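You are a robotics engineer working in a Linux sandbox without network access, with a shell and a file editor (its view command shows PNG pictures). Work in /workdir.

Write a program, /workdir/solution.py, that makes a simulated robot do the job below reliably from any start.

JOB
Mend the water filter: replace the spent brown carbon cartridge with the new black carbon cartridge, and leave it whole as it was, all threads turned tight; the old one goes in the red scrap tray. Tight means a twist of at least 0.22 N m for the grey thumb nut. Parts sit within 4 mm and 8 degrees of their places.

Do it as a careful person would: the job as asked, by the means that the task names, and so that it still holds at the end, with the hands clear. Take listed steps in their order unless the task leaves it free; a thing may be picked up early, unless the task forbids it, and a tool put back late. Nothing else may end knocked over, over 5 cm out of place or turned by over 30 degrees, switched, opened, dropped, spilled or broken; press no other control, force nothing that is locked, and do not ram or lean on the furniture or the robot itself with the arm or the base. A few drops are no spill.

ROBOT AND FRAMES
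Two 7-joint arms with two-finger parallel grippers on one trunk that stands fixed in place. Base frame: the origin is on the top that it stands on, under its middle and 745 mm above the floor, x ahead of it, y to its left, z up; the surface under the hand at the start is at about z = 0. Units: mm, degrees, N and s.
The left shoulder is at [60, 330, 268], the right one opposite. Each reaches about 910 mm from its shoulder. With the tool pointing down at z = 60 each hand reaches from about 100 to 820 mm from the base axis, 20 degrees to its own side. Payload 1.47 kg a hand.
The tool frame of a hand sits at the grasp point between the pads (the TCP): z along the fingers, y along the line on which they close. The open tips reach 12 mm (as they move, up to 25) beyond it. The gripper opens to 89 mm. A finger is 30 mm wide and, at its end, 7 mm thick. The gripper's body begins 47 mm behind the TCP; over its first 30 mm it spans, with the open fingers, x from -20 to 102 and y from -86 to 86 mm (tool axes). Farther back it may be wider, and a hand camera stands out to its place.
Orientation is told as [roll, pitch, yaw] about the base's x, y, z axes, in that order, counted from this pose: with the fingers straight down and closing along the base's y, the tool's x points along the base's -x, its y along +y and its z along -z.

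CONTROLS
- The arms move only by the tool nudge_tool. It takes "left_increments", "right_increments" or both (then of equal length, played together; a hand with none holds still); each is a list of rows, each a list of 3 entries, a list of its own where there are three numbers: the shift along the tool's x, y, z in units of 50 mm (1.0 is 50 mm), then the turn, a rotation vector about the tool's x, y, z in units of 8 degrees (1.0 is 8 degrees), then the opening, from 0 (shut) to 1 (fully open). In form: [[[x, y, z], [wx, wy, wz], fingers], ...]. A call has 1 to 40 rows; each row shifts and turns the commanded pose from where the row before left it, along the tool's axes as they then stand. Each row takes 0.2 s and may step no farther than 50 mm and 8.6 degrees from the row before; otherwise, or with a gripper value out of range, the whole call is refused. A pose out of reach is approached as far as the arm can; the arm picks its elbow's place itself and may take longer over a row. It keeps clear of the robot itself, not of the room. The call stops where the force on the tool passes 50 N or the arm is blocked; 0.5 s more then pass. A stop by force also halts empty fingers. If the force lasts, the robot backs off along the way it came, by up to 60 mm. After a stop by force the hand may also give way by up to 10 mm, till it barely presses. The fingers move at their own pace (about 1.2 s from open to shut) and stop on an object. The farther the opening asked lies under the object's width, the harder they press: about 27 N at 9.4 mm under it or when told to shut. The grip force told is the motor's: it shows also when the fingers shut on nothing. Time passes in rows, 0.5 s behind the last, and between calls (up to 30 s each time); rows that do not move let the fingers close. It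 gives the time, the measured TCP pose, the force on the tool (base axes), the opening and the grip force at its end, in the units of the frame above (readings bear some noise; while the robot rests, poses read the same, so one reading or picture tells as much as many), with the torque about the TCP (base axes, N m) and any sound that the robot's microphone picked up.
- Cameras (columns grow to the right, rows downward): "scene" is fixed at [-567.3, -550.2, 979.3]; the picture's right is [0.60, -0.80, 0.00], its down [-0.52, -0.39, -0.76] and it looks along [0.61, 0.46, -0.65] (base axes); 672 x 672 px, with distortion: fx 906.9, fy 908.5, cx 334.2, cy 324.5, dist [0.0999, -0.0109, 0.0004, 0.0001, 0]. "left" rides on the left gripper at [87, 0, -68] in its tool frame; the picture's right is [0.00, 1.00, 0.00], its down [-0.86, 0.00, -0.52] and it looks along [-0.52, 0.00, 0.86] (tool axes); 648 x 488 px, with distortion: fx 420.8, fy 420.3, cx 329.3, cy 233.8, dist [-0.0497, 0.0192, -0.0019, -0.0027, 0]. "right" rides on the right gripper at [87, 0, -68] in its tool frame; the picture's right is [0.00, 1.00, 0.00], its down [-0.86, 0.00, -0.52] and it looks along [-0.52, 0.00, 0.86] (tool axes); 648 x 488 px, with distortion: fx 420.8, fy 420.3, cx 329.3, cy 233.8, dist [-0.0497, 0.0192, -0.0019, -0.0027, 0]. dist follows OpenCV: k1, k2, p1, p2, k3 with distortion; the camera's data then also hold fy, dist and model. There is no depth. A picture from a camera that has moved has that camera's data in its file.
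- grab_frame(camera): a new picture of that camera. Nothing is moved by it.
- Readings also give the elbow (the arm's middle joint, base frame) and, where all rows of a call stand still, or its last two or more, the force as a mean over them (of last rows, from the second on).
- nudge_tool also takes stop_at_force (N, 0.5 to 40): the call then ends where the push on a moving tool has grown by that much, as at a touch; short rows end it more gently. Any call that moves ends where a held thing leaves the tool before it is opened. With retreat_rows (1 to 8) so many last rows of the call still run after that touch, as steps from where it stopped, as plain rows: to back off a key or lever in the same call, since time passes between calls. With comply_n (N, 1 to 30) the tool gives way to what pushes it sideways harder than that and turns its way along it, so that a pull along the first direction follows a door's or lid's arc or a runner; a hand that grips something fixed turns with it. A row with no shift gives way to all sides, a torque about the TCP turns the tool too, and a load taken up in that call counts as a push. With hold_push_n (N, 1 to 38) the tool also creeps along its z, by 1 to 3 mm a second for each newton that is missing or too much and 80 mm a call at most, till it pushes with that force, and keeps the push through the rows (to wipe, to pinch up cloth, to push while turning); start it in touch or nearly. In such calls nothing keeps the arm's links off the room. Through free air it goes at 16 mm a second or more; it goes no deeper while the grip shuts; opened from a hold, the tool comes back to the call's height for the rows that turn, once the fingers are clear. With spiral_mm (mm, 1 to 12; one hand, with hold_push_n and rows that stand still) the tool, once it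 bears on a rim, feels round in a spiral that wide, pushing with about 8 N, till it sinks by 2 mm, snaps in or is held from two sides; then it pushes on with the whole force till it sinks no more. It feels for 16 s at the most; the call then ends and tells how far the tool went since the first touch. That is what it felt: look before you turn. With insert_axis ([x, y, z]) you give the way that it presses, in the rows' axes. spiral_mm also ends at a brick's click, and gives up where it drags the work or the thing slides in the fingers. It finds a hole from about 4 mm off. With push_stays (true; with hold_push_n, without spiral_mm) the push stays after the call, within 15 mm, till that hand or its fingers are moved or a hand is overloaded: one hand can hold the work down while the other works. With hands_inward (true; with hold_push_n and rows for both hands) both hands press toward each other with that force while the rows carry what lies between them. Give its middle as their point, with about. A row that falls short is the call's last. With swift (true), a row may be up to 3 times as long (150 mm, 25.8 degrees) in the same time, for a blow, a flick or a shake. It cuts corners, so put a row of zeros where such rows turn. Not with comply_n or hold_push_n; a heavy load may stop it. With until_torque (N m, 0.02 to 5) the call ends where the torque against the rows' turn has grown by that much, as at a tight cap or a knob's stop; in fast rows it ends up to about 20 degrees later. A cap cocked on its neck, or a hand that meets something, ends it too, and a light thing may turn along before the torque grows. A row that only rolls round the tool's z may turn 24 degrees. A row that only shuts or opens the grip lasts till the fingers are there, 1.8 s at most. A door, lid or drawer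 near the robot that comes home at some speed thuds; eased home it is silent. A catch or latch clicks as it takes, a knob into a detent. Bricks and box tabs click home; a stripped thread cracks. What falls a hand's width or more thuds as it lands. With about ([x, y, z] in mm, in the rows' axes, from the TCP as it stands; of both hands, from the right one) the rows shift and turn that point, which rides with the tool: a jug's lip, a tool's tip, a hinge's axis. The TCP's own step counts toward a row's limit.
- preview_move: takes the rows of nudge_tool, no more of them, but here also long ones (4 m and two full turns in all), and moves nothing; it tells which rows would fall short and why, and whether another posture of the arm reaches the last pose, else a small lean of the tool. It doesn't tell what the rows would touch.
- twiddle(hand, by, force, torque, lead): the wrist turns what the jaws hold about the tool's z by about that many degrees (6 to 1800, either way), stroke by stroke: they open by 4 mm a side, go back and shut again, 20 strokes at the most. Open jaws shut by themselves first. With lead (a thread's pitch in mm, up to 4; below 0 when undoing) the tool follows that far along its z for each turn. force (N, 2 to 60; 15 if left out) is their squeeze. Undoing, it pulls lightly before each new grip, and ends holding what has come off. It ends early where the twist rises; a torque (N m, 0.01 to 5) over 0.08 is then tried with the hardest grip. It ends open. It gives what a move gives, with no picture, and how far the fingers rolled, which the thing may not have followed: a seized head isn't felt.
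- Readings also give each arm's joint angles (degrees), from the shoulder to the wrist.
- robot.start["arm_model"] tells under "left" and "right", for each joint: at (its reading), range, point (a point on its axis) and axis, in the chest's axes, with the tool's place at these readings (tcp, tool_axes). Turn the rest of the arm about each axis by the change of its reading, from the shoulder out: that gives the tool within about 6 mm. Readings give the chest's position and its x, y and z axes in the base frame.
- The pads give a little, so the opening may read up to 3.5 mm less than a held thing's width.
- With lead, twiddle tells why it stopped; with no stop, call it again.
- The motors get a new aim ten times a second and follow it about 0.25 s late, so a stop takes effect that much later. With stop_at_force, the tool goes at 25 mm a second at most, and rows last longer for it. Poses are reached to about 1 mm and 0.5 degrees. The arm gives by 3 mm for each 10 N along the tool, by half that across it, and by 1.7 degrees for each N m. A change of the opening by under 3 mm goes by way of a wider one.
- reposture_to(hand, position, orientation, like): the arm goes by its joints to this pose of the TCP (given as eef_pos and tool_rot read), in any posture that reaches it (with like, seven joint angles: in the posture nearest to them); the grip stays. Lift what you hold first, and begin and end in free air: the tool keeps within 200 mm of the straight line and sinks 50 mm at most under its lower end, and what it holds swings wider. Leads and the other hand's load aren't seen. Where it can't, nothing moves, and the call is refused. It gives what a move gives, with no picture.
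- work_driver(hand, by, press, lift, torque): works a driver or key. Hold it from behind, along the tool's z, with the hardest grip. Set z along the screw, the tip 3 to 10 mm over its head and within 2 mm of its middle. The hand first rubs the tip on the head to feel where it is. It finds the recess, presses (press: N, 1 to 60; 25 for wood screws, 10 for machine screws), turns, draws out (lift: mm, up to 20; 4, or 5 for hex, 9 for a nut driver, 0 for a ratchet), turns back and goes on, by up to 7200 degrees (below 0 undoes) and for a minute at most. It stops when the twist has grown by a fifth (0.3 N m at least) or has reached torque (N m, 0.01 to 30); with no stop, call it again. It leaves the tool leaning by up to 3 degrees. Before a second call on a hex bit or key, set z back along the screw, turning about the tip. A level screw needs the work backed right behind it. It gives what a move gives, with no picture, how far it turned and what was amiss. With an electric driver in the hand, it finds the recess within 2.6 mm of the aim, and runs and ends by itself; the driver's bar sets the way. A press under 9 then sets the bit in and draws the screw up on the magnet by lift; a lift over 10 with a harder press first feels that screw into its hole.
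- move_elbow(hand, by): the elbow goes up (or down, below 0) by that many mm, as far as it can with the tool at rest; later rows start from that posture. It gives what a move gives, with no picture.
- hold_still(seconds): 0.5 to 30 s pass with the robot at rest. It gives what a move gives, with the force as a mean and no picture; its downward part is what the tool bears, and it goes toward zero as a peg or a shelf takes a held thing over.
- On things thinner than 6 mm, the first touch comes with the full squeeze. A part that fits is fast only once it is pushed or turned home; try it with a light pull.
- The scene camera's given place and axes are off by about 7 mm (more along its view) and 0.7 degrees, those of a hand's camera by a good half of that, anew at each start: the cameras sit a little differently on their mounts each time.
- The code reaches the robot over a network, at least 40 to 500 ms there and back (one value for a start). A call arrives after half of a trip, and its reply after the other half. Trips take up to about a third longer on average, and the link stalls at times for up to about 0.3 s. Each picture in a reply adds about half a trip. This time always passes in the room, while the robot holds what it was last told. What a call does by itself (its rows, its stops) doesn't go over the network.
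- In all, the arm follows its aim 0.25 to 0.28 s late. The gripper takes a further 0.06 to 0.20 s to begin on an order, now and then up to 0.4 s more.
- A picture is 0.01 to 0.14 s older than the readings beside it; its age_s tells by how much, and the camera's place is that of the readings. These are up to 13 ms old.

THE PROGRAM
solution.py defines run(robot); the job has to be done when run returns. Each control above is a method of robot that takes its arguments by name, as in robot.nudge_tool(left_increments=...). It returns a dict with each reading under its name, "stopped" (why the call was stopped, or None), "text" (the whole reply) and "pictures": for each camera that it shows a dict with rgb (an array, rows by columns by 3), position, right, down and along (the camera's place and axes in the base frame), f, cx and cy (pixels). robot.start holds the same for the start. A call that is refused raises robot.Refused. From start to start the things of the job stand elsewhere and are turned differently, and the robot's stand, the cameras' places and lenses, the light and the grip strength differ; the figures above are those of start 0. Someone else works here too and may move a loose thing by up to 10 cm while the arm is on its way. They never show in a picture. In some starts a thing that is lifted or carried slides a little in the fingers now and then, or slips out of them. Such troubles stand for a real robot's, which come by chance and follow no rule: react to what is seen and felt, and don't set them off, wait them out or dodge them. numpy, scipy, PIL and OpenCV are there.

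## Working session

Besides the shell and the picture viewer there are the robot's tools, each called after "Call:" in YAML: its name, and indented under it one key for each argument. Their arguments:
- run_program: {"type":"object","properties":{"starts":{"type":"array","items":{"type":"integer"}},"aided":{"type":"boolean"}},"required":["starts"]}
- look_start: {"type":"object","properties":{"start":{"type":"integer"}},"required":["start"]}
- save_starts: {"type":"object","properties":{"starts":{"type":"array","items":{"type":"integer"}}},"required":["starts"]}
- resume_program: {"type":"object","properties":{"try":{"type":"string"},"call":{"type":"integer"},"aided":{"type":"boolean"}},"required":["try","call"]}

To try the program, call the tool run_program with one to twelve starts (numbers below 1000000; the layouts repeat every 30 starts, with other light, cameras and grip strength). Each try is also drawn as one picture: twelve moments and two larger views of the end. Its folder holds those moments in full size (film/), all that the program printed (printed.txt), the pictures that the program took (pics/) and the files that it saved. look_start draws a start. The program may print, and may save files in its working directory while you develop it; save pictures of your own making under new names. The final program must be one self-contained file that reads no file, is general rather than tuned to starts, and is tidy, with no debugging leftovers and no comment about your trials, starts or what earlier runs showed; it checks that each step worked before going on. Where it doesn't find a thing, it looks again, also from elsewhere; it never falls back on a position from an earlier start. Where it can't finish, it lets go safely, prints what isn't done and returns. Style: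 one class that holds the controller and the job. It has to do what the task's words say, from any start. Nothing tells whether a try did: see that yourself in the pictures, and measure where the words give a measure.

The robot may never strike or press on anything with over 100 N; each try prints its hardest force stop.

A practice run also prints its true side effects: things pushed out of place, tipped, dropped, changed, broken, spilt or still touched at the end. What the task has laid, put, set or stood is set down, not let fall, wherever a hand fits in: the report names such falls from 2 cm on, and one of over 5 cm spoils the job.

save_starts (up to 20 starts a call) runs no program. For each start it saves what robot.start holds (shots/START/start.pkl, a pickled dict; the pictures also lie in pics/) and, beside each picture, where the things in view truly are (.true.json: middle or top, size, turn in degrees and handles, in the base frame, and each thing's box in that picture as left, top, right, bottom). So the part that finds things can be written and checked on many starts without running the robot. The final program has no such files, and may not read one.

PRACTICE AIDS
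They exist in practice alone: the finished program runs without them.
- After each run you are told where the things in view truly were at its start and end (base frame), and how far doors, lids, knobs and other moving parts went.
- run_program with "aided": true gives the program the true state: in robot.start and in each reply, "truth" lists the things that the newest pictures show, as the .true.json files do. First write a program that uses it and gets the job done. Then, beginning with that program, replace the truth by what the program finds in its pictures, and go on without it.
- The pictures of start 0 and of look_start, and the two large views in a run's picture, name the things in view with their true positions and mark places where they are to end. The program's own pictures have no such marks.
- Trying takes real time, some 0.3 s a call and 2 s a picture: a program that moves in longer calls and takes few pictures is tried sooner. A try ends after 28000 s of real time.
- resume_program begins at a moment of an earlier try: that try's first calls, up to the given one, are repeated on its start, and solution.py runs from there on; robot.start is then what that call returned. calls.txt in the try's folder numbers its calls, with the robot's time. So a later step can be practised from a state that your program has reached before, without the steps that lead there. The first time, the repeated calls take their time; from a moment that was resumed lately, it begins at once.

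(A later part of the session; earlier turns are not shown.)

```bash
cd /workdir && sed -n 1,420p main.py
```

```text
"""Mend the water filter: take it apart, change the carbon cartridge and build it up again.

The right arm does the work and sees with its own camera; the left arm waits aside.
Lengths are in mm and angles in degrees. A pose of the hand is the array
[x, y, z, heading, lean]: the heading is the direction in which its camera stands out,
and the lean tips the hand over toward that side.
"""
from types import SimpleNamespace

import cv2
import numpy as np
from scipy.optimize import least_squares
from scipy.spatial.transform import Rotation

UP = np.array([0.0, 0.0, 1.0])
RISE = np.array([0.0, 0.0, 1.0, 0.0, 0.0])
LEVEL = np.eye(3)
LEVEL_HAND = np.diag([-1.0, 1.0, -1.0])
SHOULDERS = {"right": np.array([60.0, -330.0]), "left": np.array([60.0, 330.0])}
SHOULDER = SHOULDERS["right"]
LEFT_REST = np.array([265.0, 560.0, 430.0, -30.0, 0.0])
LEFT_JOINT = np.array([120.0, 276.0])
SURVEY = [np.array(pose, float) for pose in
          ([367, -339, 420, 100, -31], [270, -225, 420, 140, -31], [279, 93, 420, 170, -31])]
HUB = np.array([300.0, -100.0, 380.0, 45.0, 0.0])
BRISK = {"pace": 42.0, "turn": 8.4}
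FULL_OPENING = 89.0
FINGERTIPS = ((22, 38, 56, 66, 75, 89), (25, 24, 21.6, 19.4, 17, 12))

CELL = 4.0
CORNER = np.array([-200.0, -680.0])
GRID = CORNER + CELL * np.stack(np.meshgrid(np.arange(210), np.arange(350), indexing="ij"), -1)
UNSEEN_HEIGHT = 270.0
NO_WAY = 2000.0
WALL_LIMIT = 565.0
MARGINS = (8, 14, 22, 32)

ROD_TOP = 181.0
PITCH = 1.25
THREAD_TURN = 2160.0
TIGHT = 0.30
TRAY_FLOOR = 4.0
LEAN = 35.0
BASE = ("white", [(65.3, 1.0), (65.3, 8.0), (63.9, 25.6)])


def part(label, colour, rings, marks, height, width, seat, tips, lean=0.0, mouth=0.0):
    """A round part; heights count from its underside. rings: (radius, height) of its coloured outline;
    marks: the same of the circles on its top; width: where it is gripped; seat: its height on the filter;
    tips: where the fingertips end; lean: how the hand leans to clear the rod; mouth: where its bore begins."""
    return SimpleNamespace(label=label, colour=colour, rings=rings, marks=marks, radius=max(r for r, _ in rings),
                           height=height, width=width, seat=seat, tips=tips, lean=lean, mouth=mouth)


def drum(label, colour, height, seat, tips, lean=LEAN):
    rings = [(27.2, 0.0), (28.0, 0.8), (28.0, height - 0.8), (27.2, height)]
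    return part(label, colour, rings, [(27.5, height), (6.0, height)], height, 56, seat, tips, lean)


PARTS = {
    "blue": drum("blue cartridge", "blue", 30, 32, 9.7),
    "old": drum("brown cartridge", "brown", 30, 62, 9.7),
    "new": drum("black cartridge", "black", 30, 62, 9.7),
    "spacer": drum("orange spacer", "orange", 12, 92, 2.7),
    "pleated": drum("white cartridge", "white", 30, 104, 14.5, lean=0.0),
    "housing": part("housing", "blue", [(37.4, 105), (37.4, 106.8), (36, 108.6)], [(4.7, 124)], 124, 30, 32, 111.5,
                    mouth=105.0),
    "nut": part("thumb nut", "grey", [(18.5, 0), (18.5, 13), (17.5, 14)], [(18, 14), (4.4, 14)], 14, 38, 156, 3.5),
    "cap": part("end cap", "yellow", [(11, 0), (11, 12.7), (8, 16)], [], 16, 22, 172, 3.0),
}
LOOSE_ON_ROD = {"nut": 163.5, "cap": 179.5}
COVERS = ["cap", "nut", "housing", "pleated", "spacer"]


def toward(heading):
    angle = np.radians(heading)
    return np.stack([np.cos(angle), np.sin(angle), np.zeros_like(angle)], -1)


def bearing(vector):
    return np.degrees(np.arctan2(vector[1], vector[0]))


def wrapped(angle):
    return (angle + 180.0) % 360.0 - 180.0


def ramp(value, low, high):
    return np.clip((value - low) / (high - low), 0.0, 1.0)


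def turned(rotation_vector):
    return Rotation.from_rotvec(rotation_vector, degrees=True).as_matrix()


def hand_axes(pose):
    return turned([0, 0, pose[3]]) @ turned([0, pose[4], 0]) @ np.diag([1.0, -1.0, -1.0])


def disc(radius):
    size = 2 * int(round(radius / CELL)) + 1
    return cv2.getStructuringElement(cv2.MORPH_ELLIPSE, (size, size))


def square(radius, step):
    """Level shifts of up to a radius each way."""
    steps = np.arange(-radius, radius + step / 2, step)
    return np.stack(np.meshgrid(steps, steps, [0.0]), -1).reshape(-1, 3)


def within(centre, radius):
    return np.linalg.norm(GRID - centre[:2], axis=-1) <= radius


def lookup(chart, points):
    cells = np.clip(np.rint((points[..., :2] - CORNER) / CELL).astype(int), 0, np.array(chart.shape) - 1)
    return chart[cells[..., 0], cells[..., 1]]


def sample(image, pixels):
    chart = pixels.reshape(-1, pixels.shape[-2], 2).astype(np.float32)
    values = cv2.remap(image, chart, None, cv2.INTER_LINEAR, borderMode=cv2.BORDER_REPLICATE)
    return values.reshape(pixels.shape[:-1] + image.shape[2:])


class FilterRepair:
    """The controller and the job. A step that fails for good raises RuntimeError;
    a part that leaves the fingers raises InterruptedError, and is then found and taken again."""

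    def __init__(self, robot):
        self.robot = robot
        self.reading = robot.start
        self.pose = self.measured_pose()
        self.opening = FULL_OPENING
        self.mount = np.zeros(6)
        self.ground = np.zeros(GRID.shape[:2], np.float32)
        self.axis = None
        self.spout = None
        self.tray = None
        self.stack = ["blue", "old"] + COVERS[::-1]
        self.seats = {name: spec.seat for name, spec in PARTS.items()}
        self.lying = {}
        self.held = None
        self.bumps = 0
        self.least_twist = 0.0

    # ---------------------------------------------------------------- moving

    def measured(self, hand="right"):
        turn = Rotation.from_euler("xyz", self.reading[hand + "_tool_rot"], degrees=True)
        return np.array(self.reading[hand + "_eef_pos"], float), turn.as_matrix() @ LEVEL_HAND

    def measured_pose(self):
        point, axes = self.measured()
        outward = bearing(point[:2] - SHOULDER)
        heading = outward + wrapped(bearing(axes[:, 1]) + 90.0 - outward)
        return np.r_[point, heading, np.degrees(np.arcsin(-axes[2, 0]))]

    def force(self):
        return np.array(self.reading["right_ft_force"], float)

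    def width(self):
        return self.reading["right_gripper_width"]

    def row(self, axes, shift, next_axes):
        turn = Rotation.from_matrix(axes.T @ next_axes).as_rotvec(degrees=True)
        return [(axes.T @ shift / 50.0).tolist(), (turn / 8.0).tolist(), self.opening / FULL_OPENING]

    def still(self, count=1):
        return [[[0, 0, 0], [0, 0, 0], self.opening / FULL_OPENING]] * count

    def rows(self, poses, pace, turn):
        rows, last = [], self.pose
        for pose in poses:
            change = pose - last
            count = int(max(np.linalg.norm(change[:3]) / pace, np.linalg.norm(change[3:]) / turn)) + 1
            axes = [hand_axes(last + change * k / count) for k in range(count + 1)]
            rows += [self.row(axes[k], change[:3] / count, axes[k + 1]) for k in range(count)]
            last = pose
        return rows

    def play(self, rows, **options):
        for first in range(0, len(rows), 40):
            self.reading = self.robot.nudge_tool(right_increments=rows[first:first + 40], **options)
            if self.reading["stopped"] or "out of reach" in self.reading["text"]:
                break

    def move(self, *poses, pace=30.0, turn=8.0, **options):
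        """Go through the poses; tells whether the hand got to the last one."""
        changed = np.any(np.abs(np.array(poses) - self.pose) > 1e-6, axis=0)
        self.play(self.rows(poses, pace, turn), **options)
        actual = self.measured_pose()
        astray = np.abs(actual - poses[-1]) > (5, 5, 5, 4, 4)
        arrived = not (self.reading["stopped"] or astray.any())
        self.pose = np.array(poses[-1]) if arrived else np.where(changed | astray, actual, poses[-1])
        self.check_hold()
        return arrived

    def check_hold(self):
        if self.held and self.width() < PARTS[self.held.name].width - 6:
            name, self.held = self.held.name, None
            self.lying[name] = np.r_[self.pose[:2], 0.0]
            raise InterruptedError(f"the {PARTS[name].label} slipped out of the fingers")

    def trim(self):
        """Take out what the measured pose lacks of the wanted one."""
        for _ in range(2):
            point, axes = self.measured()
            shift, wanted = self.pose[:3] - point, hand_axes(self.pose)
            angle = np.degrees(Rotation.from_matrix(axes.T @ wanted).magnitude())
            if np.abs(shift).max() < 0.65 and angle < 0.8:
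                return
            if angle > 8 or np.linalg.norm(shift) > 20:
                raise RuntimeError("the arm does not follow")
            self.play([self.row(axes, 0.7 * shift, wanted if angle >= 0.8 else axes)])
            self.check_hold()

    def fingers(self, opening):
        self.opening = min(opening, FULL_OPENING)
        self.play(self.still())

    def preview(self, poses):
        """Whether the arm can follow the poses, and whether it can be at the last one in any way."""
        for every in (1, 2, 3, 6):
            rows = self.rows(poses[:-2:every] + poses[-2:], BRISK["pace"] * every, BRISK["turn"] * every)
            if len(rows) <= 40:
                break
        text = self.robot.preview_move(right_increments=rows[:40])["text"]
        return "every row is in reach" in text, "no clear posture" not in text

    def raise_elbow(self):
        """An elbow that has drifted sideways goes back up, where it is clear of the room."""
        twist = self.reading["right_joint angles"][2]
        if 30 < abs(twist) < 150 and abs(twist - self.least_twist) > 10:
            self.reading = self.robot.move_elbow(hand="right", by=300.0)
            self.least_twist = self.reading["right_joint angles"][2]
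            self.check_hold()

    def reposture(self, hand, pose):
        side = 1.0 if hand == "right" else -1.0
        outward = bearing(pose[:2] - SHOULDERS[hand])
        angles = Rotation.from_matrix(hand_axes(pose) @ LEVEL_HAND).as_euler("xyz", degrees=True)
        like = [side * outward, -20, 0, 110, 0, 90, side * (outward - pose[3])]
        self.reading = self.robot.reposture_to(hand=hand, position=pose[:3].tolist(),
                                               orientation=angles.tolist(), like=[float(a) for a in like])
        if np.linalg.norm(self.measured(hand)[0] - pose[:3]) > 8:
            raise RuntimeError(f"the {hand} arm did not get to its place")
        if hand == "right":
            self.pose = pose.copy()

    def make_room(self):
        """Draw both hands in, swing the left arm aside and raise the right one over the table."""
        rows = {}
        for hand, shoulder in SHOULDERS.items():
            point, axes = self.measured(hand)
            out = point[:2] - shoulder
            goal = np.r_[shoulder + out * min(1.0, 340.0 / np.linalg.norm(out)), 430.0]
            rows[hand + "_increments"] = [self.row(axes, (goal - point) / 8, axes)] * 8
        self.reading = self.robot.nudge_tool(**rows)
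        self.reposture("left", LEFT_REST)
        self.reposture("right", SURVEY[0])

    # ---------------------------------------------------------------- keeping clear

    def relief(self, without=None):
        """The height of whatever stands on each cell of the table."""
        chart = self.ground.copy()
        chart[GRID[..., 0] > WALL_LIMIT] = NO_WAY
        chart[(np.abs(GRID[..., 0] + 16) < 96) & (np.abs(GRID[..., 1]) < 30)] = 108
        posts = [(np.zeros(2), 50, 108), (SHOULDER, 64, 16), (SHOULDER, 54, 330), (SHOULDERS["left"], 64, NO_WAY),
                 (LEFT_JOINT, 56, 340), (LEFT_REST, 110, NO_WAY)]
        posts += [(np.array([-back, 0.0]), 24, 160 + 2.7 * back) for back in range(0, 200, 16)]
        if self.axis is not None:
            posts.append((self.axis, 67, 36))
            if without not in self.stack:
                posts.append((self.axis, 6, ROD_TOP))
                posts += [(self.axis, PARTS[n].radius + 2, self.seats[n] + PARTS[n].height) for n in self.stack]
            if self.spout is None:
                posts.append((self.axis, 105, 114))
            else:
                posts += [(self.axis + r * toward(self.spout), 6, 114) for r in range(60, 104, 6)]
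        posts += [(place, PARTS[n].radius + 2, place[2] + PARTS[n].height)
                  for n, place in self.lying.items() if n != without]
        for centre, radius, height in posts:
            chart = np.maximum(chart, np.float32(height) * within(centre, radius))
        return chart

    @staticmethod
    def hand_shape(opening):
        """Points on the fingers, the gripper's body, its camera and the wrist, in the tool frame."""
        half, tip = opening / 2, np.interp(opening, *FINGERTIPS)
        knuckle = min(half + 42, 86)
        finger = [(half, tip), (half + 8, tip), (half + 12, tip - 20), (half + 22, tip - 38), (knuckle, tip - 42)]
        points = [(x, side * y, z) for x in (-15, 0, 15) for side in (-1, 1) for y, z in finger]
        points += [(x, y, z) for x in (-20, 0, 20) for y in np.linspace(-knuckle, knuckle, 9) for z in (-47, -77)]
        points += [(x, y, z) for x, z in ((40, -80), (60, -76), (80, -58), (103, -58), (112, -80), (105, -105))
                   for y in (-20, 0, 20)]
        ring = toward(np.arange(0.0, 360.0, 24.0))
        rear = [radius * ring + z * UP for radius, z in
                ((42, -82), (50, -110), (50, -140), (50, -175), (50, -210), (50, -250), (50, -290))]
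        return np.vstack([points] + rear)

    def body(self, pose, shape, laden=False):
        """The shape at a pose, with the wrist's side link and, if laden, the underside of the held part."""
        axes = hand_axes(pose)
        wrist = pose[:3] - 247 * axes[:, 2]
        ring = toward(np.arange(0.0, 360.0, 30.0))
        points = [pose[:3] + shape @ axes.T, wrist + 76 * toward(bearing(SHOULDER - wrist[:2])) + 50 * (ring - UP)]
        if laden and self.held:
            radius = PARTS[self.held.name].radius
            foot = np.vstack([radius * ring, radius / 2 * ring[::2], np.zeros(3)])
            points.append(pose[:3] + axes @ self.held.foot + foot @ (axes @ self.held.axes).T)
        return np.vstack(points)

    @staticmethod
    def strain(pose):
        """How awkward a pose is for the arm; above 1 it is not tried."""
        wrist = pose[:3] - 247 * hand_axes(pose)[:, 2] - np.r_[SHOULDER, 268.0]
        twist = abs(wrapped(pose[3] - bearing(wrist)))
        out = np.linalg.norm(wrist[:2])
        reach = np.hypot(out - 76, wrist[2])
        return max(twist / 135.0, 1 - (out - 130) / 100, 1 - (reach - 104) / 80, 1 - (614 - reach) / 120)

    @staticmethod
    def grasp_pose(name, place, heading, lean):
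        spec, angle = PARTS[name], np.radians(lean)
        height = spec.tips + np.interp(spec.width, *FINGERTIPS) * np.cos(angle) + 15 * abs(np.sin(angle))
        return np.r_[place + height * UP + 5 * np.sin(angle) * toward(heading), heading, lean]

    def charts(self, without=None):
        relief = self.relief(without)
        relief[relief <= 12] = 0
        return [cv2.dilate(relief, disc(margin)) for margin in MARGINS]

    def headings(self, name, place, lean, charts):
        """(merit, heading) of the ways in which the hand can come down on a part at a place, best first."""
        shape = self.hand_shape(PARTS[name].width + 18)
        ways = []
        for heading in bearing(place[:2] - SHOULDER) + np.arange(-150.0, 151.0, 10.0):
            pose = self.grasp_pose(name, place, heading, lean)
            strain = self.strain(pose)
            if strain <= 1:
                points = self.body(pose, shape)
                room = 0
                for margin, chart in zip(MARGINS, charts):
                    below = lookup(chart, points)
                    if np.any((below > 0) & (points[:, 2] < below + margin / 2)):
                        break
                    room = margin
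                if room:
                    ways.append((room - 16 * strain ** 2, heading))
        return sorted(ways, reverse=True)

    @staticmethod
    def off_shoulder(pose):
        out = pose[:2] - SHOULDER
        return np.r_[SHOULDER + out * max(1.0, 190.0 / np.linalg.norm(out)), pose[2:]]

    def paths(self, goal):
        """Chains of close poses that lead to the goal: the direct one first, then some that turn elsewhere."""
        def leg(first, last):
            change = last - first
            count = int(max(np.linalg.norm(change[:2]) / 14, np.linalg.norm(change[3:]) / 3.5)) + 1
            return [first + change * share for share in np.arange(1, count + 1) / count]

        if np.linalg.norm(goal[:2] - self.pose[:2]) < 40 and abs(goal[4] - self.pose[4]) < 5:
            yield [self.pose] + leg(self.pose, goal)
        first, last = self.off_shoulder(self.pose), self.off_shoulder(goal)
        upright = np.array([1, 1, 1, 1, 0])
        hub_in, hub_out = np.r_[HUB[:3], first[3:]], np.r_[HUB[:3], last[3:]]
        for stops in ([], [np.r_[first[:3], last[3:]]], [np.r_[last[:3], first[3:]]], [hub_in, hub_out],
                      [first * upright, last * upright], [pose * upright for pose in (first, hub_in, hub_out, last)]):
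            across = [pose for ends in zip([first] + stops, stops + [last]) for pose in leg(*ends)]
            yield [self.pose] + leg(self.pose, first) + [self.off_shoulder(pose) for pose in across] + leg(last, goal)

    def route(self, path, chart, floor):
        """The path, lifted to a floor and over whatever the chart holds; None if there is no way over."""
        way, goal = np.array(path), path[-1]
        shape = np.vstack([self.hand_shape(self.opening), self.hand_shape(self.width())])
        need = []
        for pose in way:
            points = self.body(pose, shape, laden=True)
            need.append(max(floor, pose[2] + np.max(lookup(chart, points) + 12 - points[:, 2])))
        need[0], need[-1] = max(need[0], self.pose[2]), max(need[-1], goal[2])
        need = np.minimum(np.maximum.accumulate(need), np.maximum.accumulate(need[::-1])[::-1])
        apart = np.abs(np.subtract.outer(np.arange(len(way)), np.arange(len(way))))
        way[:, 2] = np.max(need - 14 * np.maximum(apart - 2, 0), axis=1)
        if way[:, 2].max() > 480:
            return None
        climb = [way[0]] * 2 if way[0, 2] > self.pose[2] + 2 else []
        return climb + list(way[2:-1:2]) + [way[-1]] * (2 if way[-1, 2] > goal[2] + 2 else 1) + [goal]

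    def travel(self, goal, then=None):
        """Go to the goal if the arm can get there, and from there to the pose then. The empty hand stays high."""
        self.raise_elbow()
        relief = self.relief()
        cruise = 0.0 if self.held else min(max(self.pose[2], goal[2]), 250.0)
        for margin, floor in ((20, cruise), (8, 0.0)):
            chart = cv2.dilate(relief, disc(margin))
            for way in filter(None, (self.route(path, chart, floor) for path in self.paths(goal))):
                clear, possible = self.preview(way + ([] if then is None else [then]))
                if clear or not possible:
                    return clear and self.follow(way)
        return False

    def follow(self, way):
        """Go along a way; where something stops the arm, go back to where it began."""
        start = self.pose
        if self.move(*way, **BRISK):
            self.raise_elbow()
            return True
        if self.reading["stopped"]:
            self.bumps += 1
            passed = np.argmin(np.linalg.norm(np.array(way) - self.pose, axis=1))
            self.move(*way[:passed][::-1], start)
            if self.bumps > 2:
                raise RuntimeError("something unseen is in the arm's way")
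        return False

    def hover(self, name, place, lean, height, without=None):
```

```bash
cd /workdir && sed -n 420,820p main.py
```

```text
    def hover(self, name, place, lean, height, without=None):
        """Bring the hand to a height over its grasp of a part at a place."""
        headings = []
        for _, heading in self.headings(name, place, lean, self.charts(without)):
            if all(abs(heading - other) > 15 for other in headings):
                headings.append(heading)
        grasps = [self.grasp_pose(name, place, heading, lean) for heading in headings[:7]]

        def approach():
            return any(self.travel(grasp + height * RISE, then=grasp) for grasp in grasps)

        return bool(grasps) and (approach() or self.untangle() and approach())

    def untangle(self):
        """Give an arm that has wound itself up its plain posture back; tells whether it had."""
        if abs(self.reading["right_joint angles"][2]) < 100 or not self.travel(HUB):
            return False
        self.reposture("right", HUB)
        return True

    def parking_places(self, name):
        """Free places for a part, out of the way of the work that is still to come, best first."""
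        spec = PARTS[name]
        sites = [("old", self.axis + PARTS["old"].seat * UP, "blue"), ("old", self.tray, None)]
        if "new" in self.lying:
            sites.append(("new", self.lying["new"], "new"))
        kept = [np.zeros((1, 3))]
        for other, place, without in sites:
            for _, heading in self.headings(other, place, LEAN, self.charts(without))[:1]:
                kept.append(self.body(self.grasp_pose(other, place, heading, LEAN), self.hand_shape(74)))
        kept = np.vstack(kept)
        kept = kept[kept[:, 2] < spec.height + 20, :2]
        charts = self.charts()
        bare = cv2.distanceTransform((self.relief() == 0).astype(np.uint8), cv2.DIST_L2, 5) * CELL - spec.radius
        spots = GRID[::4, ::4][(bare[::4, ::4] > 10) & (GRID[::4, ::4, 0] > 70)]
        gaps = np.linalg.norm(spots[:, None] - kept, axis=2).min(axis=1) - spec.radius
        merits = (np.minimum(lookup(bare, spots), 36) + np.minimum(gaps, 36)
                  - 0.08 * np.linalg.norm(spots - self.axis[:2], axis=1))
        ranked = []
        for index in np.argsort(-merits)[:200:2]:
            place = np.r_[spots[index], 0.0]
            ranked += [(merits[index] + merit, place) for merit, _ in self.headings(name, place, spec.lean, charts)[:1]]
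        places = []
        for _, place in sorted(ranked, key=lambda entry: -entry[0]):
            if all(np.linalg.norm(place - other) > 60 for other in places):
                places.append(place)
        return places[:5]

    # ---------------------------------------------------------------- seeing

    def photo(self):
        self.play(self.still())
        self.check_hold()
        return self.developed(self.robot.grab_frame(camera="right")["pictures"]["right"])

    @staticmethod
    def developed(picture):
        rgb = picture["rgb"].astype(np.float32) / 255
        axes = np.array([picture["right"], picture["down"], picture["along"]], float).T
        return SimpleNamespace(
            soft=cv2.GaussianBlur(np.sqrt(rgb), (0, 0), 0.7),
            hsv=cv2.split(cv2.cvtColor(cv2.GaussianBlur(rgb, (0, 0), 0.9), cv2.COLOR_RGB2HSV)),
            place=np.array(picture["position"], float), axes=Rotation.from_matrix(axes).as_matrix(),
            focal=np.array([picture["f"], picture["fy"]]), centre=np.array([picture["cx"], picture["cy"]]),
            lens=np.array(picture["dist"], float), size=np.array(rgb.shape[1::-1]), colours={})

    def project(self, view, points, mount=None):
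        """Pixels of points; mount is the shift and turn by which the camera sits off its given place."""
        mount = self.mount if mount is None else mount
        local = ((points - view.place) @ view.axes - mount[:3]) @ turned(mount[3:])
        x, y = (np.clip(local[..., k] / np.maximum(local[..., 2], 1.0), -1.5, 1.5) for k in (0, 1))
        k1, k2, p1, p2, k3 = view.lens
        r2 = x * x + y * y
        gain = 1 + r2 * (k1 + r2 * (k2 + r2 * k3))
        bent = [x * gain + 2 * p1 * x * y + p2 * (r2 + 2 * x * x), y * gain + p1 * (r2 + 2 * y * y) + 2 * p2 * x * y]
        return np.stack(bent, -1) * view.focal + view.centre

    @staticmethod
    def in_picture(view, pixels):
        return np.all((pixels > 3) & (pixels < view.size - 4), axis=-1)

    @staticmethod
    def colour(view, name):
        """How well each pixel matches a colour, from 0 to 1."""
        if name not in view.colours:
            hue, sat, value = view.hsv
            warm = ramp(hue, 12, 18) * ramp(hue, 44, 38)
            plain = sat[(warm > 0.5) & (sat > 0.26) & (sat < 0.6) & (value > 0.15)]
            wood = float(np.median(plain)) if plain.size else 0.38
            match = {
                "wood": lambda: warm * ramp(sat, 0.6 * wood, 0.76 * wood) * ramp(value, 0.1, 0.18),
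                "red": lambda: ramp(np.abs(wrapped(hue - 3)), 14, 10) * ramp(sat, 0.35, 0.5) * ramp(value, 0.1, 0.18),
                "green": lambda: ramp(np.abs(hue - 110), 45, 35) * ramp(sat, 0.08, 0.16) * ramp(value, 0.08, 0.14),
                "yellow": lambda: ramp(hue, 35, 39) * ramp(hue, 68, 60) * ramp(sat, 0.3, 0.42),
                "blue": lambda: ramp(hue, 180, 195) * ramp(hue, 245, 232) * ramp(sat, 0.12, 0.25),
                "white": lambda: ramp(sat, 0.9 * wood, 0.5 * wood) * ramp(value, 0.25, 0.4),
                "grey": lambda: ramp(sat, 0.95 * wood, 0.6 * wood) * ramp(value, 0.08, 0.16),
                "black": lambda: np.maximum(ramp(value, 0.28, 0.16), ramp(sat, 0.28, 0.18) * ramp(value, 0.6, 0.48)),
                "orange": lambda: warm * ramp(sat, wood + 0.12, wood + 0.35) * ramp(value, 0.2, 0.45),
                "brown": lambda: warm * ramp(sat, wood + 0.05, wood + 0.3) * ramp(value, 0.7, 0.45),
                "any": lambda: np.zeros_like(hue),
            }[name]()
            view.colours[name] = match.astype(np.float32)
        return view.colours[name]

    def cover(self, view, colour, points):
        """The share of a colour at each point, and 0 outside the picture."""
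        pixels = self.project(view, points)
        return sample(self.colour(view, colour), pixels) * self.in_picture(view, pixels)

    def outline(self, view, rings, origin, axes, mount, count=64):
        """Points of a round body (in its own frame) along its outline, and the outline's outward normals."""
        circle = toward(np.arange(0.0, 360.0, 3.0))
        points = np.vstack([radius * circle + height * UP for radius, height in rings])
        pixels = self.project(view, origin + points @ axes.T, mount)
        hull = cv2.convexHull(pixels.astype(np.float32), returnPoints=False).ravel()
        hull = np.r_[hull, hull[0]]
        steps = np.diff(pixels[hull], axis=0)
        lengths = np.linalg.norm(steps, axis=1) + 1e-9
        arc = np.r_[0, np.cumsum(lengths)]
        at = (np.arange(count) + 0.5) * arc[-1] / count
        side = np.searchsorted(arc, at) - 1
        share = ((at - arc[side]) / lengths[side])[:, None]
        normals = steps[side][:, ::-1] * (1, -1) / lengths[side, None]
        return points[hull[side]] * (1 - share) + points[hull[side + 1]] * share, normals

    def edges(self, view, colour, pixels, normals, span):
        """The best edge within span pixels along each normal, and whether there is one."""
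        along = np.arange(-span - 2, span + 2.01, 0.5)
        lines = pixels[:, None] + along[:, None] * normals[:, None]
        shades, along = sample(view.soft, lines), along[4:-4]
        slope = np.linalg.norm(shades[:, 2:] - shades[:, :-2], axis=2)[:, 3:-3]
        merit = slope * np.exp(-0.5 * (along / span) ** 2)
        if colour != "any":
            match = sample(self.colour(view, colour), lines)
            merit *= np.clip(match[:, :-8] - match[:, 8:], 0, 1) + 0.15 * match[:, :-8]
        merit = merit[:, 1:-1] * (slope[:, 1:-1] >= np.maximum(slope[:, 2:], slope[:, :-2]))
        line, best = np.arange(len(pixels)), np.argmax(merit, axis=1)
        before, peak, after = (slope[line, best + k] for k in range(3))
        offset = along[best + 1] + 0.25 * (before - after) / np.minimum(before - 2 * peak + after, -1e-6)
        return pixels + offset[:, None] * normals, (merit[line, best] > 0.004) & self.in_picture(view, pixels)

    def fit(self, views, sections, model, spread, spans=(5.0, 2.5, 1.2, 0.8)):
        """Fit outlines to edges. model(x) gives the body's origin, its axes and the camera's mount;
        spread is how far each x may be from 0. Returns x and the share of each outline that lies on an edge."""
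        def misses(x):
            origin, axes, mount = model(x)
            return [np.sum((self.project(view, origin + points @ axes.T, mount) - found) * normals, axis=1)
                    for view, points, normals, found in matches]

        x = np.zeros(len(spread))
        for span in spans:
            origin, axes, mount = model(x)
            matches, shown, scale = [], [], 0.6
            for view in views:
                for colour, rings in sections:
                    points, normals = self.outline(view, rings, origin, axes, mount)
                    placed = origin + points @ axes.T
                    pixels = self.project(view, placed, mount)
                    reach = max(3, round(span * view.focal[0] / np.linalg.norm(placed.mean(axis=0) - view.place)))
                    found, good = self.edges(view, colour, pixels, normals, reach)
                    matches.append((view, points[good], normals[good], found[good]))
                    shown.append(max(self.in_picture(view, pixels).sum(), len(pixels) / 2))
                    scale = max(scale, reach / 5)
            x = least_squares(lambda x: np.concatenate(misses(x) + [x / spread]), x,
                              loss="cauchy", f_scale=scale, max_nfev=12).x
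        support = np.array([np.sum(np.abs(miss) < 1.5) for miss in misses(x)]) / shown
        return x, support.reshape(len(views), -1)

    def contrast(self, view, sections, places):
        """How much more a body at each place would have its colour inside its outline than around it."""
        away = (places - view.place) * (1, 1, 0)
        away /= np.linalg.norm(away, axis=1, keepdims=True) + 1e-9
        frames = np.stack([away, np.cross(UP, away), np.broadcast_to(UP, away.shape)], axis=1)
        far = toward(np.linspace(-90.0, 90.0, 7))
        total = 0
        for colour, rings in sections:
            radius, low, high = max(r for r, _ in rings), rings[0][1], rings[-1][1]
            inner = np.vstack([0.8 * radius * far + (high - 1) * UP, -0.85 * radius * far + (low + 2) * UP])
            outer = np.vstack([(radius + 4) * far + (high + 2) * UP, -(radius + 4) * far + (low - 2) * UP])
            inside, around = (self.cover(view, colour, places[:, None] + ring @ frames) for ring in (inner, outer))
            total = total + inside.mean(axis=1) - around.mean(axis=1)
        return total / len(sections)

    def sharpness(self, view, sections, placings):
        """How well a body's outlines lie on edges, from 0 to 1, for each of its placings (origin, axes)."""
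        origins, frames = (np.array(column) for column in zip(*placings))
        total = 0
        for _, rings in sections:
            points, normals = self.outline(view, rings, *placings[len(placings) // 2], self.mount)
            pixels = self.project(view, origins[:, None] + points @ frames.transpose(0, 2, 1))
            step = sample(view.soft, pixels + 1.5 * normals) - sample(view.soft, pixels - 1.5 * normals)
            total = total + (np.tanh(np.linalg.norm(step, axis=-1) / 0.08) * self.in_picture(view, pixels)).mean(axis=1)
        return total / len(sections)

    def locate(self, view, sections, guess, radius, sure=0.7, taken=None):
        """Where a body stands upright within a radius of a guess, off the taken cells, with outlines
        at least so sharp; None if the picture doesn't show it."""
        coloured = [section for section in sections if section[0] != "any"]
        places = guess + square(radius, 2.0 if radius < 60 else 4.0)
        places = places[self.in_picture(view, self.project(view, places + sections[0][1][-1][1] * UP))]
        if taken is not None:
            places = places[~lookup(taken, places)]
        if not len(places):
            return None
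        scores = np.concatenate([self.contrast(view, coloured, places[k:k + 20000])
                                 for k in range(0, len(places), 20000)])
        starts = [guess]
        while len(starts) < 6 and scores.max() > 0.1:
            starts.append(places[np.argmax(scores)])
            scores[np.linalg.norm(places - starts[-1], axis=1) < 12] = 0
        best, best_merit = None, sure + 0.38
        self.debug = []
        for start in starts:
            near = start + square(8, 1.0)
            start = near[np.argmax(self.sharpness(view, sections, [(place, LEVEL) for place in near]))]
            x, _ = self.fit([view], sections, lambda x: (start + np.r_[x, 0], LEVEL, self.mount),
                            np.array([2.0, 2.0]), (1.2, 0.8))
            place = start + np.r_[x, 0]
            sharp = self.sharpness(view, sections, [(place, LEVEL)])[0]
            merit = sharp + self.contrast(view, coloured, place[None])[0]
            self.debug.append((place, sharp, merit - sharp))
            if sharp > sure and merit > best_merit:
                best, best_merit = place, merit
        return best

    @staticmethod
    def sections(name, lift=0.0):
        """The outlines by which a part is known: its coloured body first, then the circles on its top."""
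        spec = PARTS[name]
        return [(colour, [(radius, height + lift) for radius, height in rings])
                for colour, rings in [(spec.colour, spec.rings)] + [("any", [mark]) for mark in spec.marks]]

    def filter_sections(self):
        """The outlines by which the filter is known, as far as it is built up."""
        names = [name for name in ("cap", "housing") if name in self.stack] or self.stack[-1:]
        return [self.sections(name, self.seats[name])[0] for name in names] + [BASE]

    def bare_rod(self):
        top = PARTS[self.stack[-1]]
        return "any", [(4.0, top.seat + top.height), (4.0, ROD_TOP)]

    def find_filter(self, view, radius=130):
        axis = self.locate(view, self.filter_sections(), self.axis, radius, sure=0.58)
        if axis is not None and "nut" not in self.stack:
            x, _ = self.fit([view], [BASE, self.bare_rod()], lambda x: (axis + np.r_[x, 0], LEVEL, self.mount),
                            np.array([2.0, 2.0]), (2.0, 1.2, 0.8))
            axis = axis + np.r_[x, 0]
        return axis

    def find_part(self, view, name, guess, radius):
        """Where a part stands: on the filter at the guess's height, or else on the table or in a tray."""
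        if name in self.stack:
            return self.locate(view, self.sections(name), guess, radius)
        relief = self.relief(name)
        taken = (relief > self.ground) & (relief > 30)
        for floor in sorted((0.0, TRAY_FLOOR), key=lambda floor: abs(floor - guess[2])):
            place = self.locate(view, self.sections(name), np.r_[guess[:2], floor], radius, taken=taken)
            if place is not None:
                tray = max(self.around(view, colour, name, place) for colour in ("red", "green"))
                if (tray > 0.5) == (floor > 0):
                    return place
        return None

    def around(self, view, colour, name, place):
        """The share of a colour on the ground just before a part at a place, as the camera sees it."""
        arc = toward(bearing(view.place - place) + np.arange(-80.0, 81.0, 10.0))
        return self.cover(view, colour, place + np.stack([(PARTS[name].radius + gap) * arc for gap in (3, 6)])).mean()

    def tray_in(self, view, colour):
        """The corners of the tray of that colour, if the picture shows all of it."""
        mask = self.cover(view, colour, np.dstack([GRID, np.full(GRID.shape[:2], 10.0)])) > 0.5
        mask = cv2.morphologyEx(mask.astype(np.uint8), cv2.MORPH_CLOSE, disc(8))
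        for contour in cv2.findContours(mask, cv2.RETR_EXTERNAL, cv2.CHAIN_APPROX_SIMPLE)[0]:
            box = cv2.minAreaRect(contour)
            if all(abs(side * CELL - 128) < 14 for side in box[1]):
                return CORNER + CELL * cv2.boxPoints(box)[:, ::-1]
        return None

    def find_tray(self, view):
        corners = self.tray_in(view, "red")
        return None if corners is None else np.r_[corners.mean(axis=0), TRAY_FLOOR]

    def find_spout(self, views):
        """The direction of the spout: where its bend lies on edges in all views."""
        directions = np.arange(-180.0, 180.0, 3.0)
        bend = np.array([(65, z) for z in range(60, 101, 8)] + [(r, 108) for r in range(70, 100, 4)], float)
        points = self.axis + toward(directions)[:, None] * bend[:, :1] + bend[:, 1:] * UP
        strength = []
        for view in views:
            slope = np.hypot(*(np.linalg.norm(cv2.Sobel(view.soft, -1, k, 1 - k), axis=2) for k in (0, 1)))
            pixels = self.project(view, points)
            slope = sample(cv2.GaussianBlur(np.minimum(slope, 0.4), (0, 0), 2), pixels)
            strength.append(np.where(self.in_picture(view, pixels), slope, 0.15))
        strength = np.median(strength, axis=0)
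        return directions[np.argmax(strength.mean(axis=1) + np.percentile(strength, 20, axis=1))]

    def chart_ground(self, views):
        """Bare wood is free, trays are low, the leaflet ahead rises from its front edge, the rest is tall."""
        table = np.dstack([GRID, np.zeros(GRID.shape[:2])])
        free, trays = np.zeros((2,) + GRID.shape[:2], np.uint8)
        for view in views:
            free |= self.cover(view, "wood", table) > 0.5
            for colour in ("red", "green"):
                patch = (self.cover(view, colour, table + 10 * UP) > 0.5).astype(np.uint8)
                for contour in cv2.findContours(patch, cv2.RETR_EXTERNAL, cv2.CHAIN_APPROX_SIMPLE)[0]:
                    if 3000 < cv2.contourArea(contour) * CELL ** 2 < 22000:
                        cv2.fillConvexPoly(trays, cv2.convexHull(contour), 1)
        free = cv2.morphologyEx(free | trays, cv2.MORPH_OPEN, disc(8))
        for place, radius in [(self.axis, 80)] + [(p, PARTS[n].radius + 14) for n, p in self.lying.items()]:
            free |= within(place, radius)
        free = cv2.morphologyEx(free, cv2.MORPH_CLOSE, disc(14))
        _, labels, sizes, _ = cv2.connectedComponentsWithStats(1 - free)
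        blocked = (free == 0) & (sizes[labels, cv2.CC_STAT_AREA] * CELL ** 2 > 8000)
        behind = np.cumsum(np.cumsum(blocked & (GRID[..., 0] > 280), axis=0) > 0, axis=0) * CELL
        ground = np.where(blocked, UNSEEN_HEIGHT, 12.0 * trays)
        ground[blocked & (within(SHOULDER, 110) | within(np.array([-100.0, -100.0]), 260))] = 16
        self.ground = np.where(behind > 0, np.minimum(40 + 3 * behind, UNSEEN_HEIGHT), ground).astype(np.float32)

    def look_over(self, place, height, skip=0):
        """Bring the hand to where its camera looks down on a place; skip passes over the first choices."""
        shape = self.hand_shape(FULL_OPENING)
        chart = cv2.dilate(self.relief(), disc(20))
        outward = bearing(place[:2] - SHOULDER)
        choices = []
        for heading in outward + np.arange(-90.0, 91.0, 30.0):
            for back, lean in ((0, 0), (45, 0), (90, 0), (135, 0), (0, -31), (-60, -31)):
                pose = np.r_[place[:2] + back * toward(heading)[:2], height + abs(back) / 2, heading, lean]
                points = self.body(pose, shape, laden=True)
                extra = max(0.0, np.max(lookup(chart, points) + 12 - points[:, 2]))
                if self.strain(pose) < 0.8 and extra < 150:
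                    cost = abs(back) - 3 * lean + extra + 0.2 * abs(heading - self.pose[3])
                    choices.append((cost, pose + extra * RISE))
                    break
        choices.sort(key=lambda choice: choice[0])
        return any(self.travel(pose) for _, pose in choices[skip:skip + 3])

    def search(self, finder, place, height, label):
        """Look for a thing: first where it should be, then from farther off, then over the whole table."""
        approaches = [lambda: self.look_over(place, height), lambda: self.look_over(place, height + 90, skip=2)]
        approaches += [lambda pose=pose: self.travel(pose) for pose in SURVEY]
        for approach in approaches:
            if not self.held:
                self.opening = FULL_OPENING
            found = finder(self.photo()) if approach() else None
            if found is not None:
                return found
        raise RuntimeError(f"the {label} is not to be found")

    def sight_filter(self):
        self.axis = self.search(self.find_filter, self.axis, 250.0, "filter")

    def sight_part(self, name):
        guess = self.lying.pop(name)
        self.lying[name] = self.search(lambda view: self.find_part(view, name, guess, 300), guess,
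                                       PARTS[name].height + 150.0, PARTS[name].label)

    def survey(self):
        views = [self.photo() for pose in SURVEY if self.move(pose, **BRISK)]
        middle = np.array([180.0, -60.0, 0.0])
        lid = self.sections("housing", PARTS["housing"].seat)[:1]
        sightings = (self.locate(view, lid, middle, 300, sure=0.5) for view in views[::-1])
        self.axis = next((axis for axis in sightings if axis is not None), None)
        if self.axis is None:
            self.axis = self.search(lambda view: self.locate(view, lid, middle, 300, sure=0.5), middle, 330.0, "filter")
        self.chart_ground(views)
        close_views = self.calibrate()
        self.spout = self.find_spout(views + close_views)
        self.chart_ground(views)
        trays = [tray for tray in map(self.find_tray, views) if tray is not None]
        self.tray = trays[-1] if trays else self.search(self.find_tray, middle, 330.0, "red tray")
        sightings = (self.find_part(view, "new", middle, 330) for view in views)
        self.lying["new"] = next((place for place in sightings if place is not None), middle)
        if self.lying["new"] is middle:
            self.sight_part("new")
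        self.chart_ground(views)

    def calibrate(self):
        """Find the filter's axis and how the camera sits on the hand, from views all around the filter."""
        for _ in range(3):
            low, high = self.sweep(250.0)
            poses = [np.r_[self.axis[:2], z, low + share * (high - low), lean] for share, z, lean in
                     ((0.9, 320, -8), (0.95, 245, 0), (0.65, 245, 0), (0.5, 225, 22), (0.35, 245, 0), (0.05, 245, 0))]
            views = [self.photo() for pose in poses if self.travel(pose)]
            if len(views) >= 3:
                x, support = self.fit(views, self.filter_sections(),
                                      lambda x: (self.axis + np.r_[x[6:], 0], LEVEL, x[:6]),
                                      np.array([4, 4, 5, 0.5, 0.5, 0.5, 10, 10]), (14, 9, 5, 2.5, 1.2, 0.8, 0.8))
                if support[:, 1].min() > 0.45:
                    self.mount, self.axis = x[:6], self.axis + np.r_[x[6:], 0]
                    return views
            self.sight_filter()
        raise RuntimeError("the views of the filter do not agree")

    def sweep(self, height):
        """The widest range of headings through which the upright hand can turn over the filter."""
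        chart = cv2.dilate(self.relief("blue"), disc(14))
        shape = self.hand_shape(60)
        headings = bearing(self.axis[:2] - SHOULDER) + np.arange(-135.0, 136.0, 5.0)
        runs = [[]]
        for heading in headings:
```

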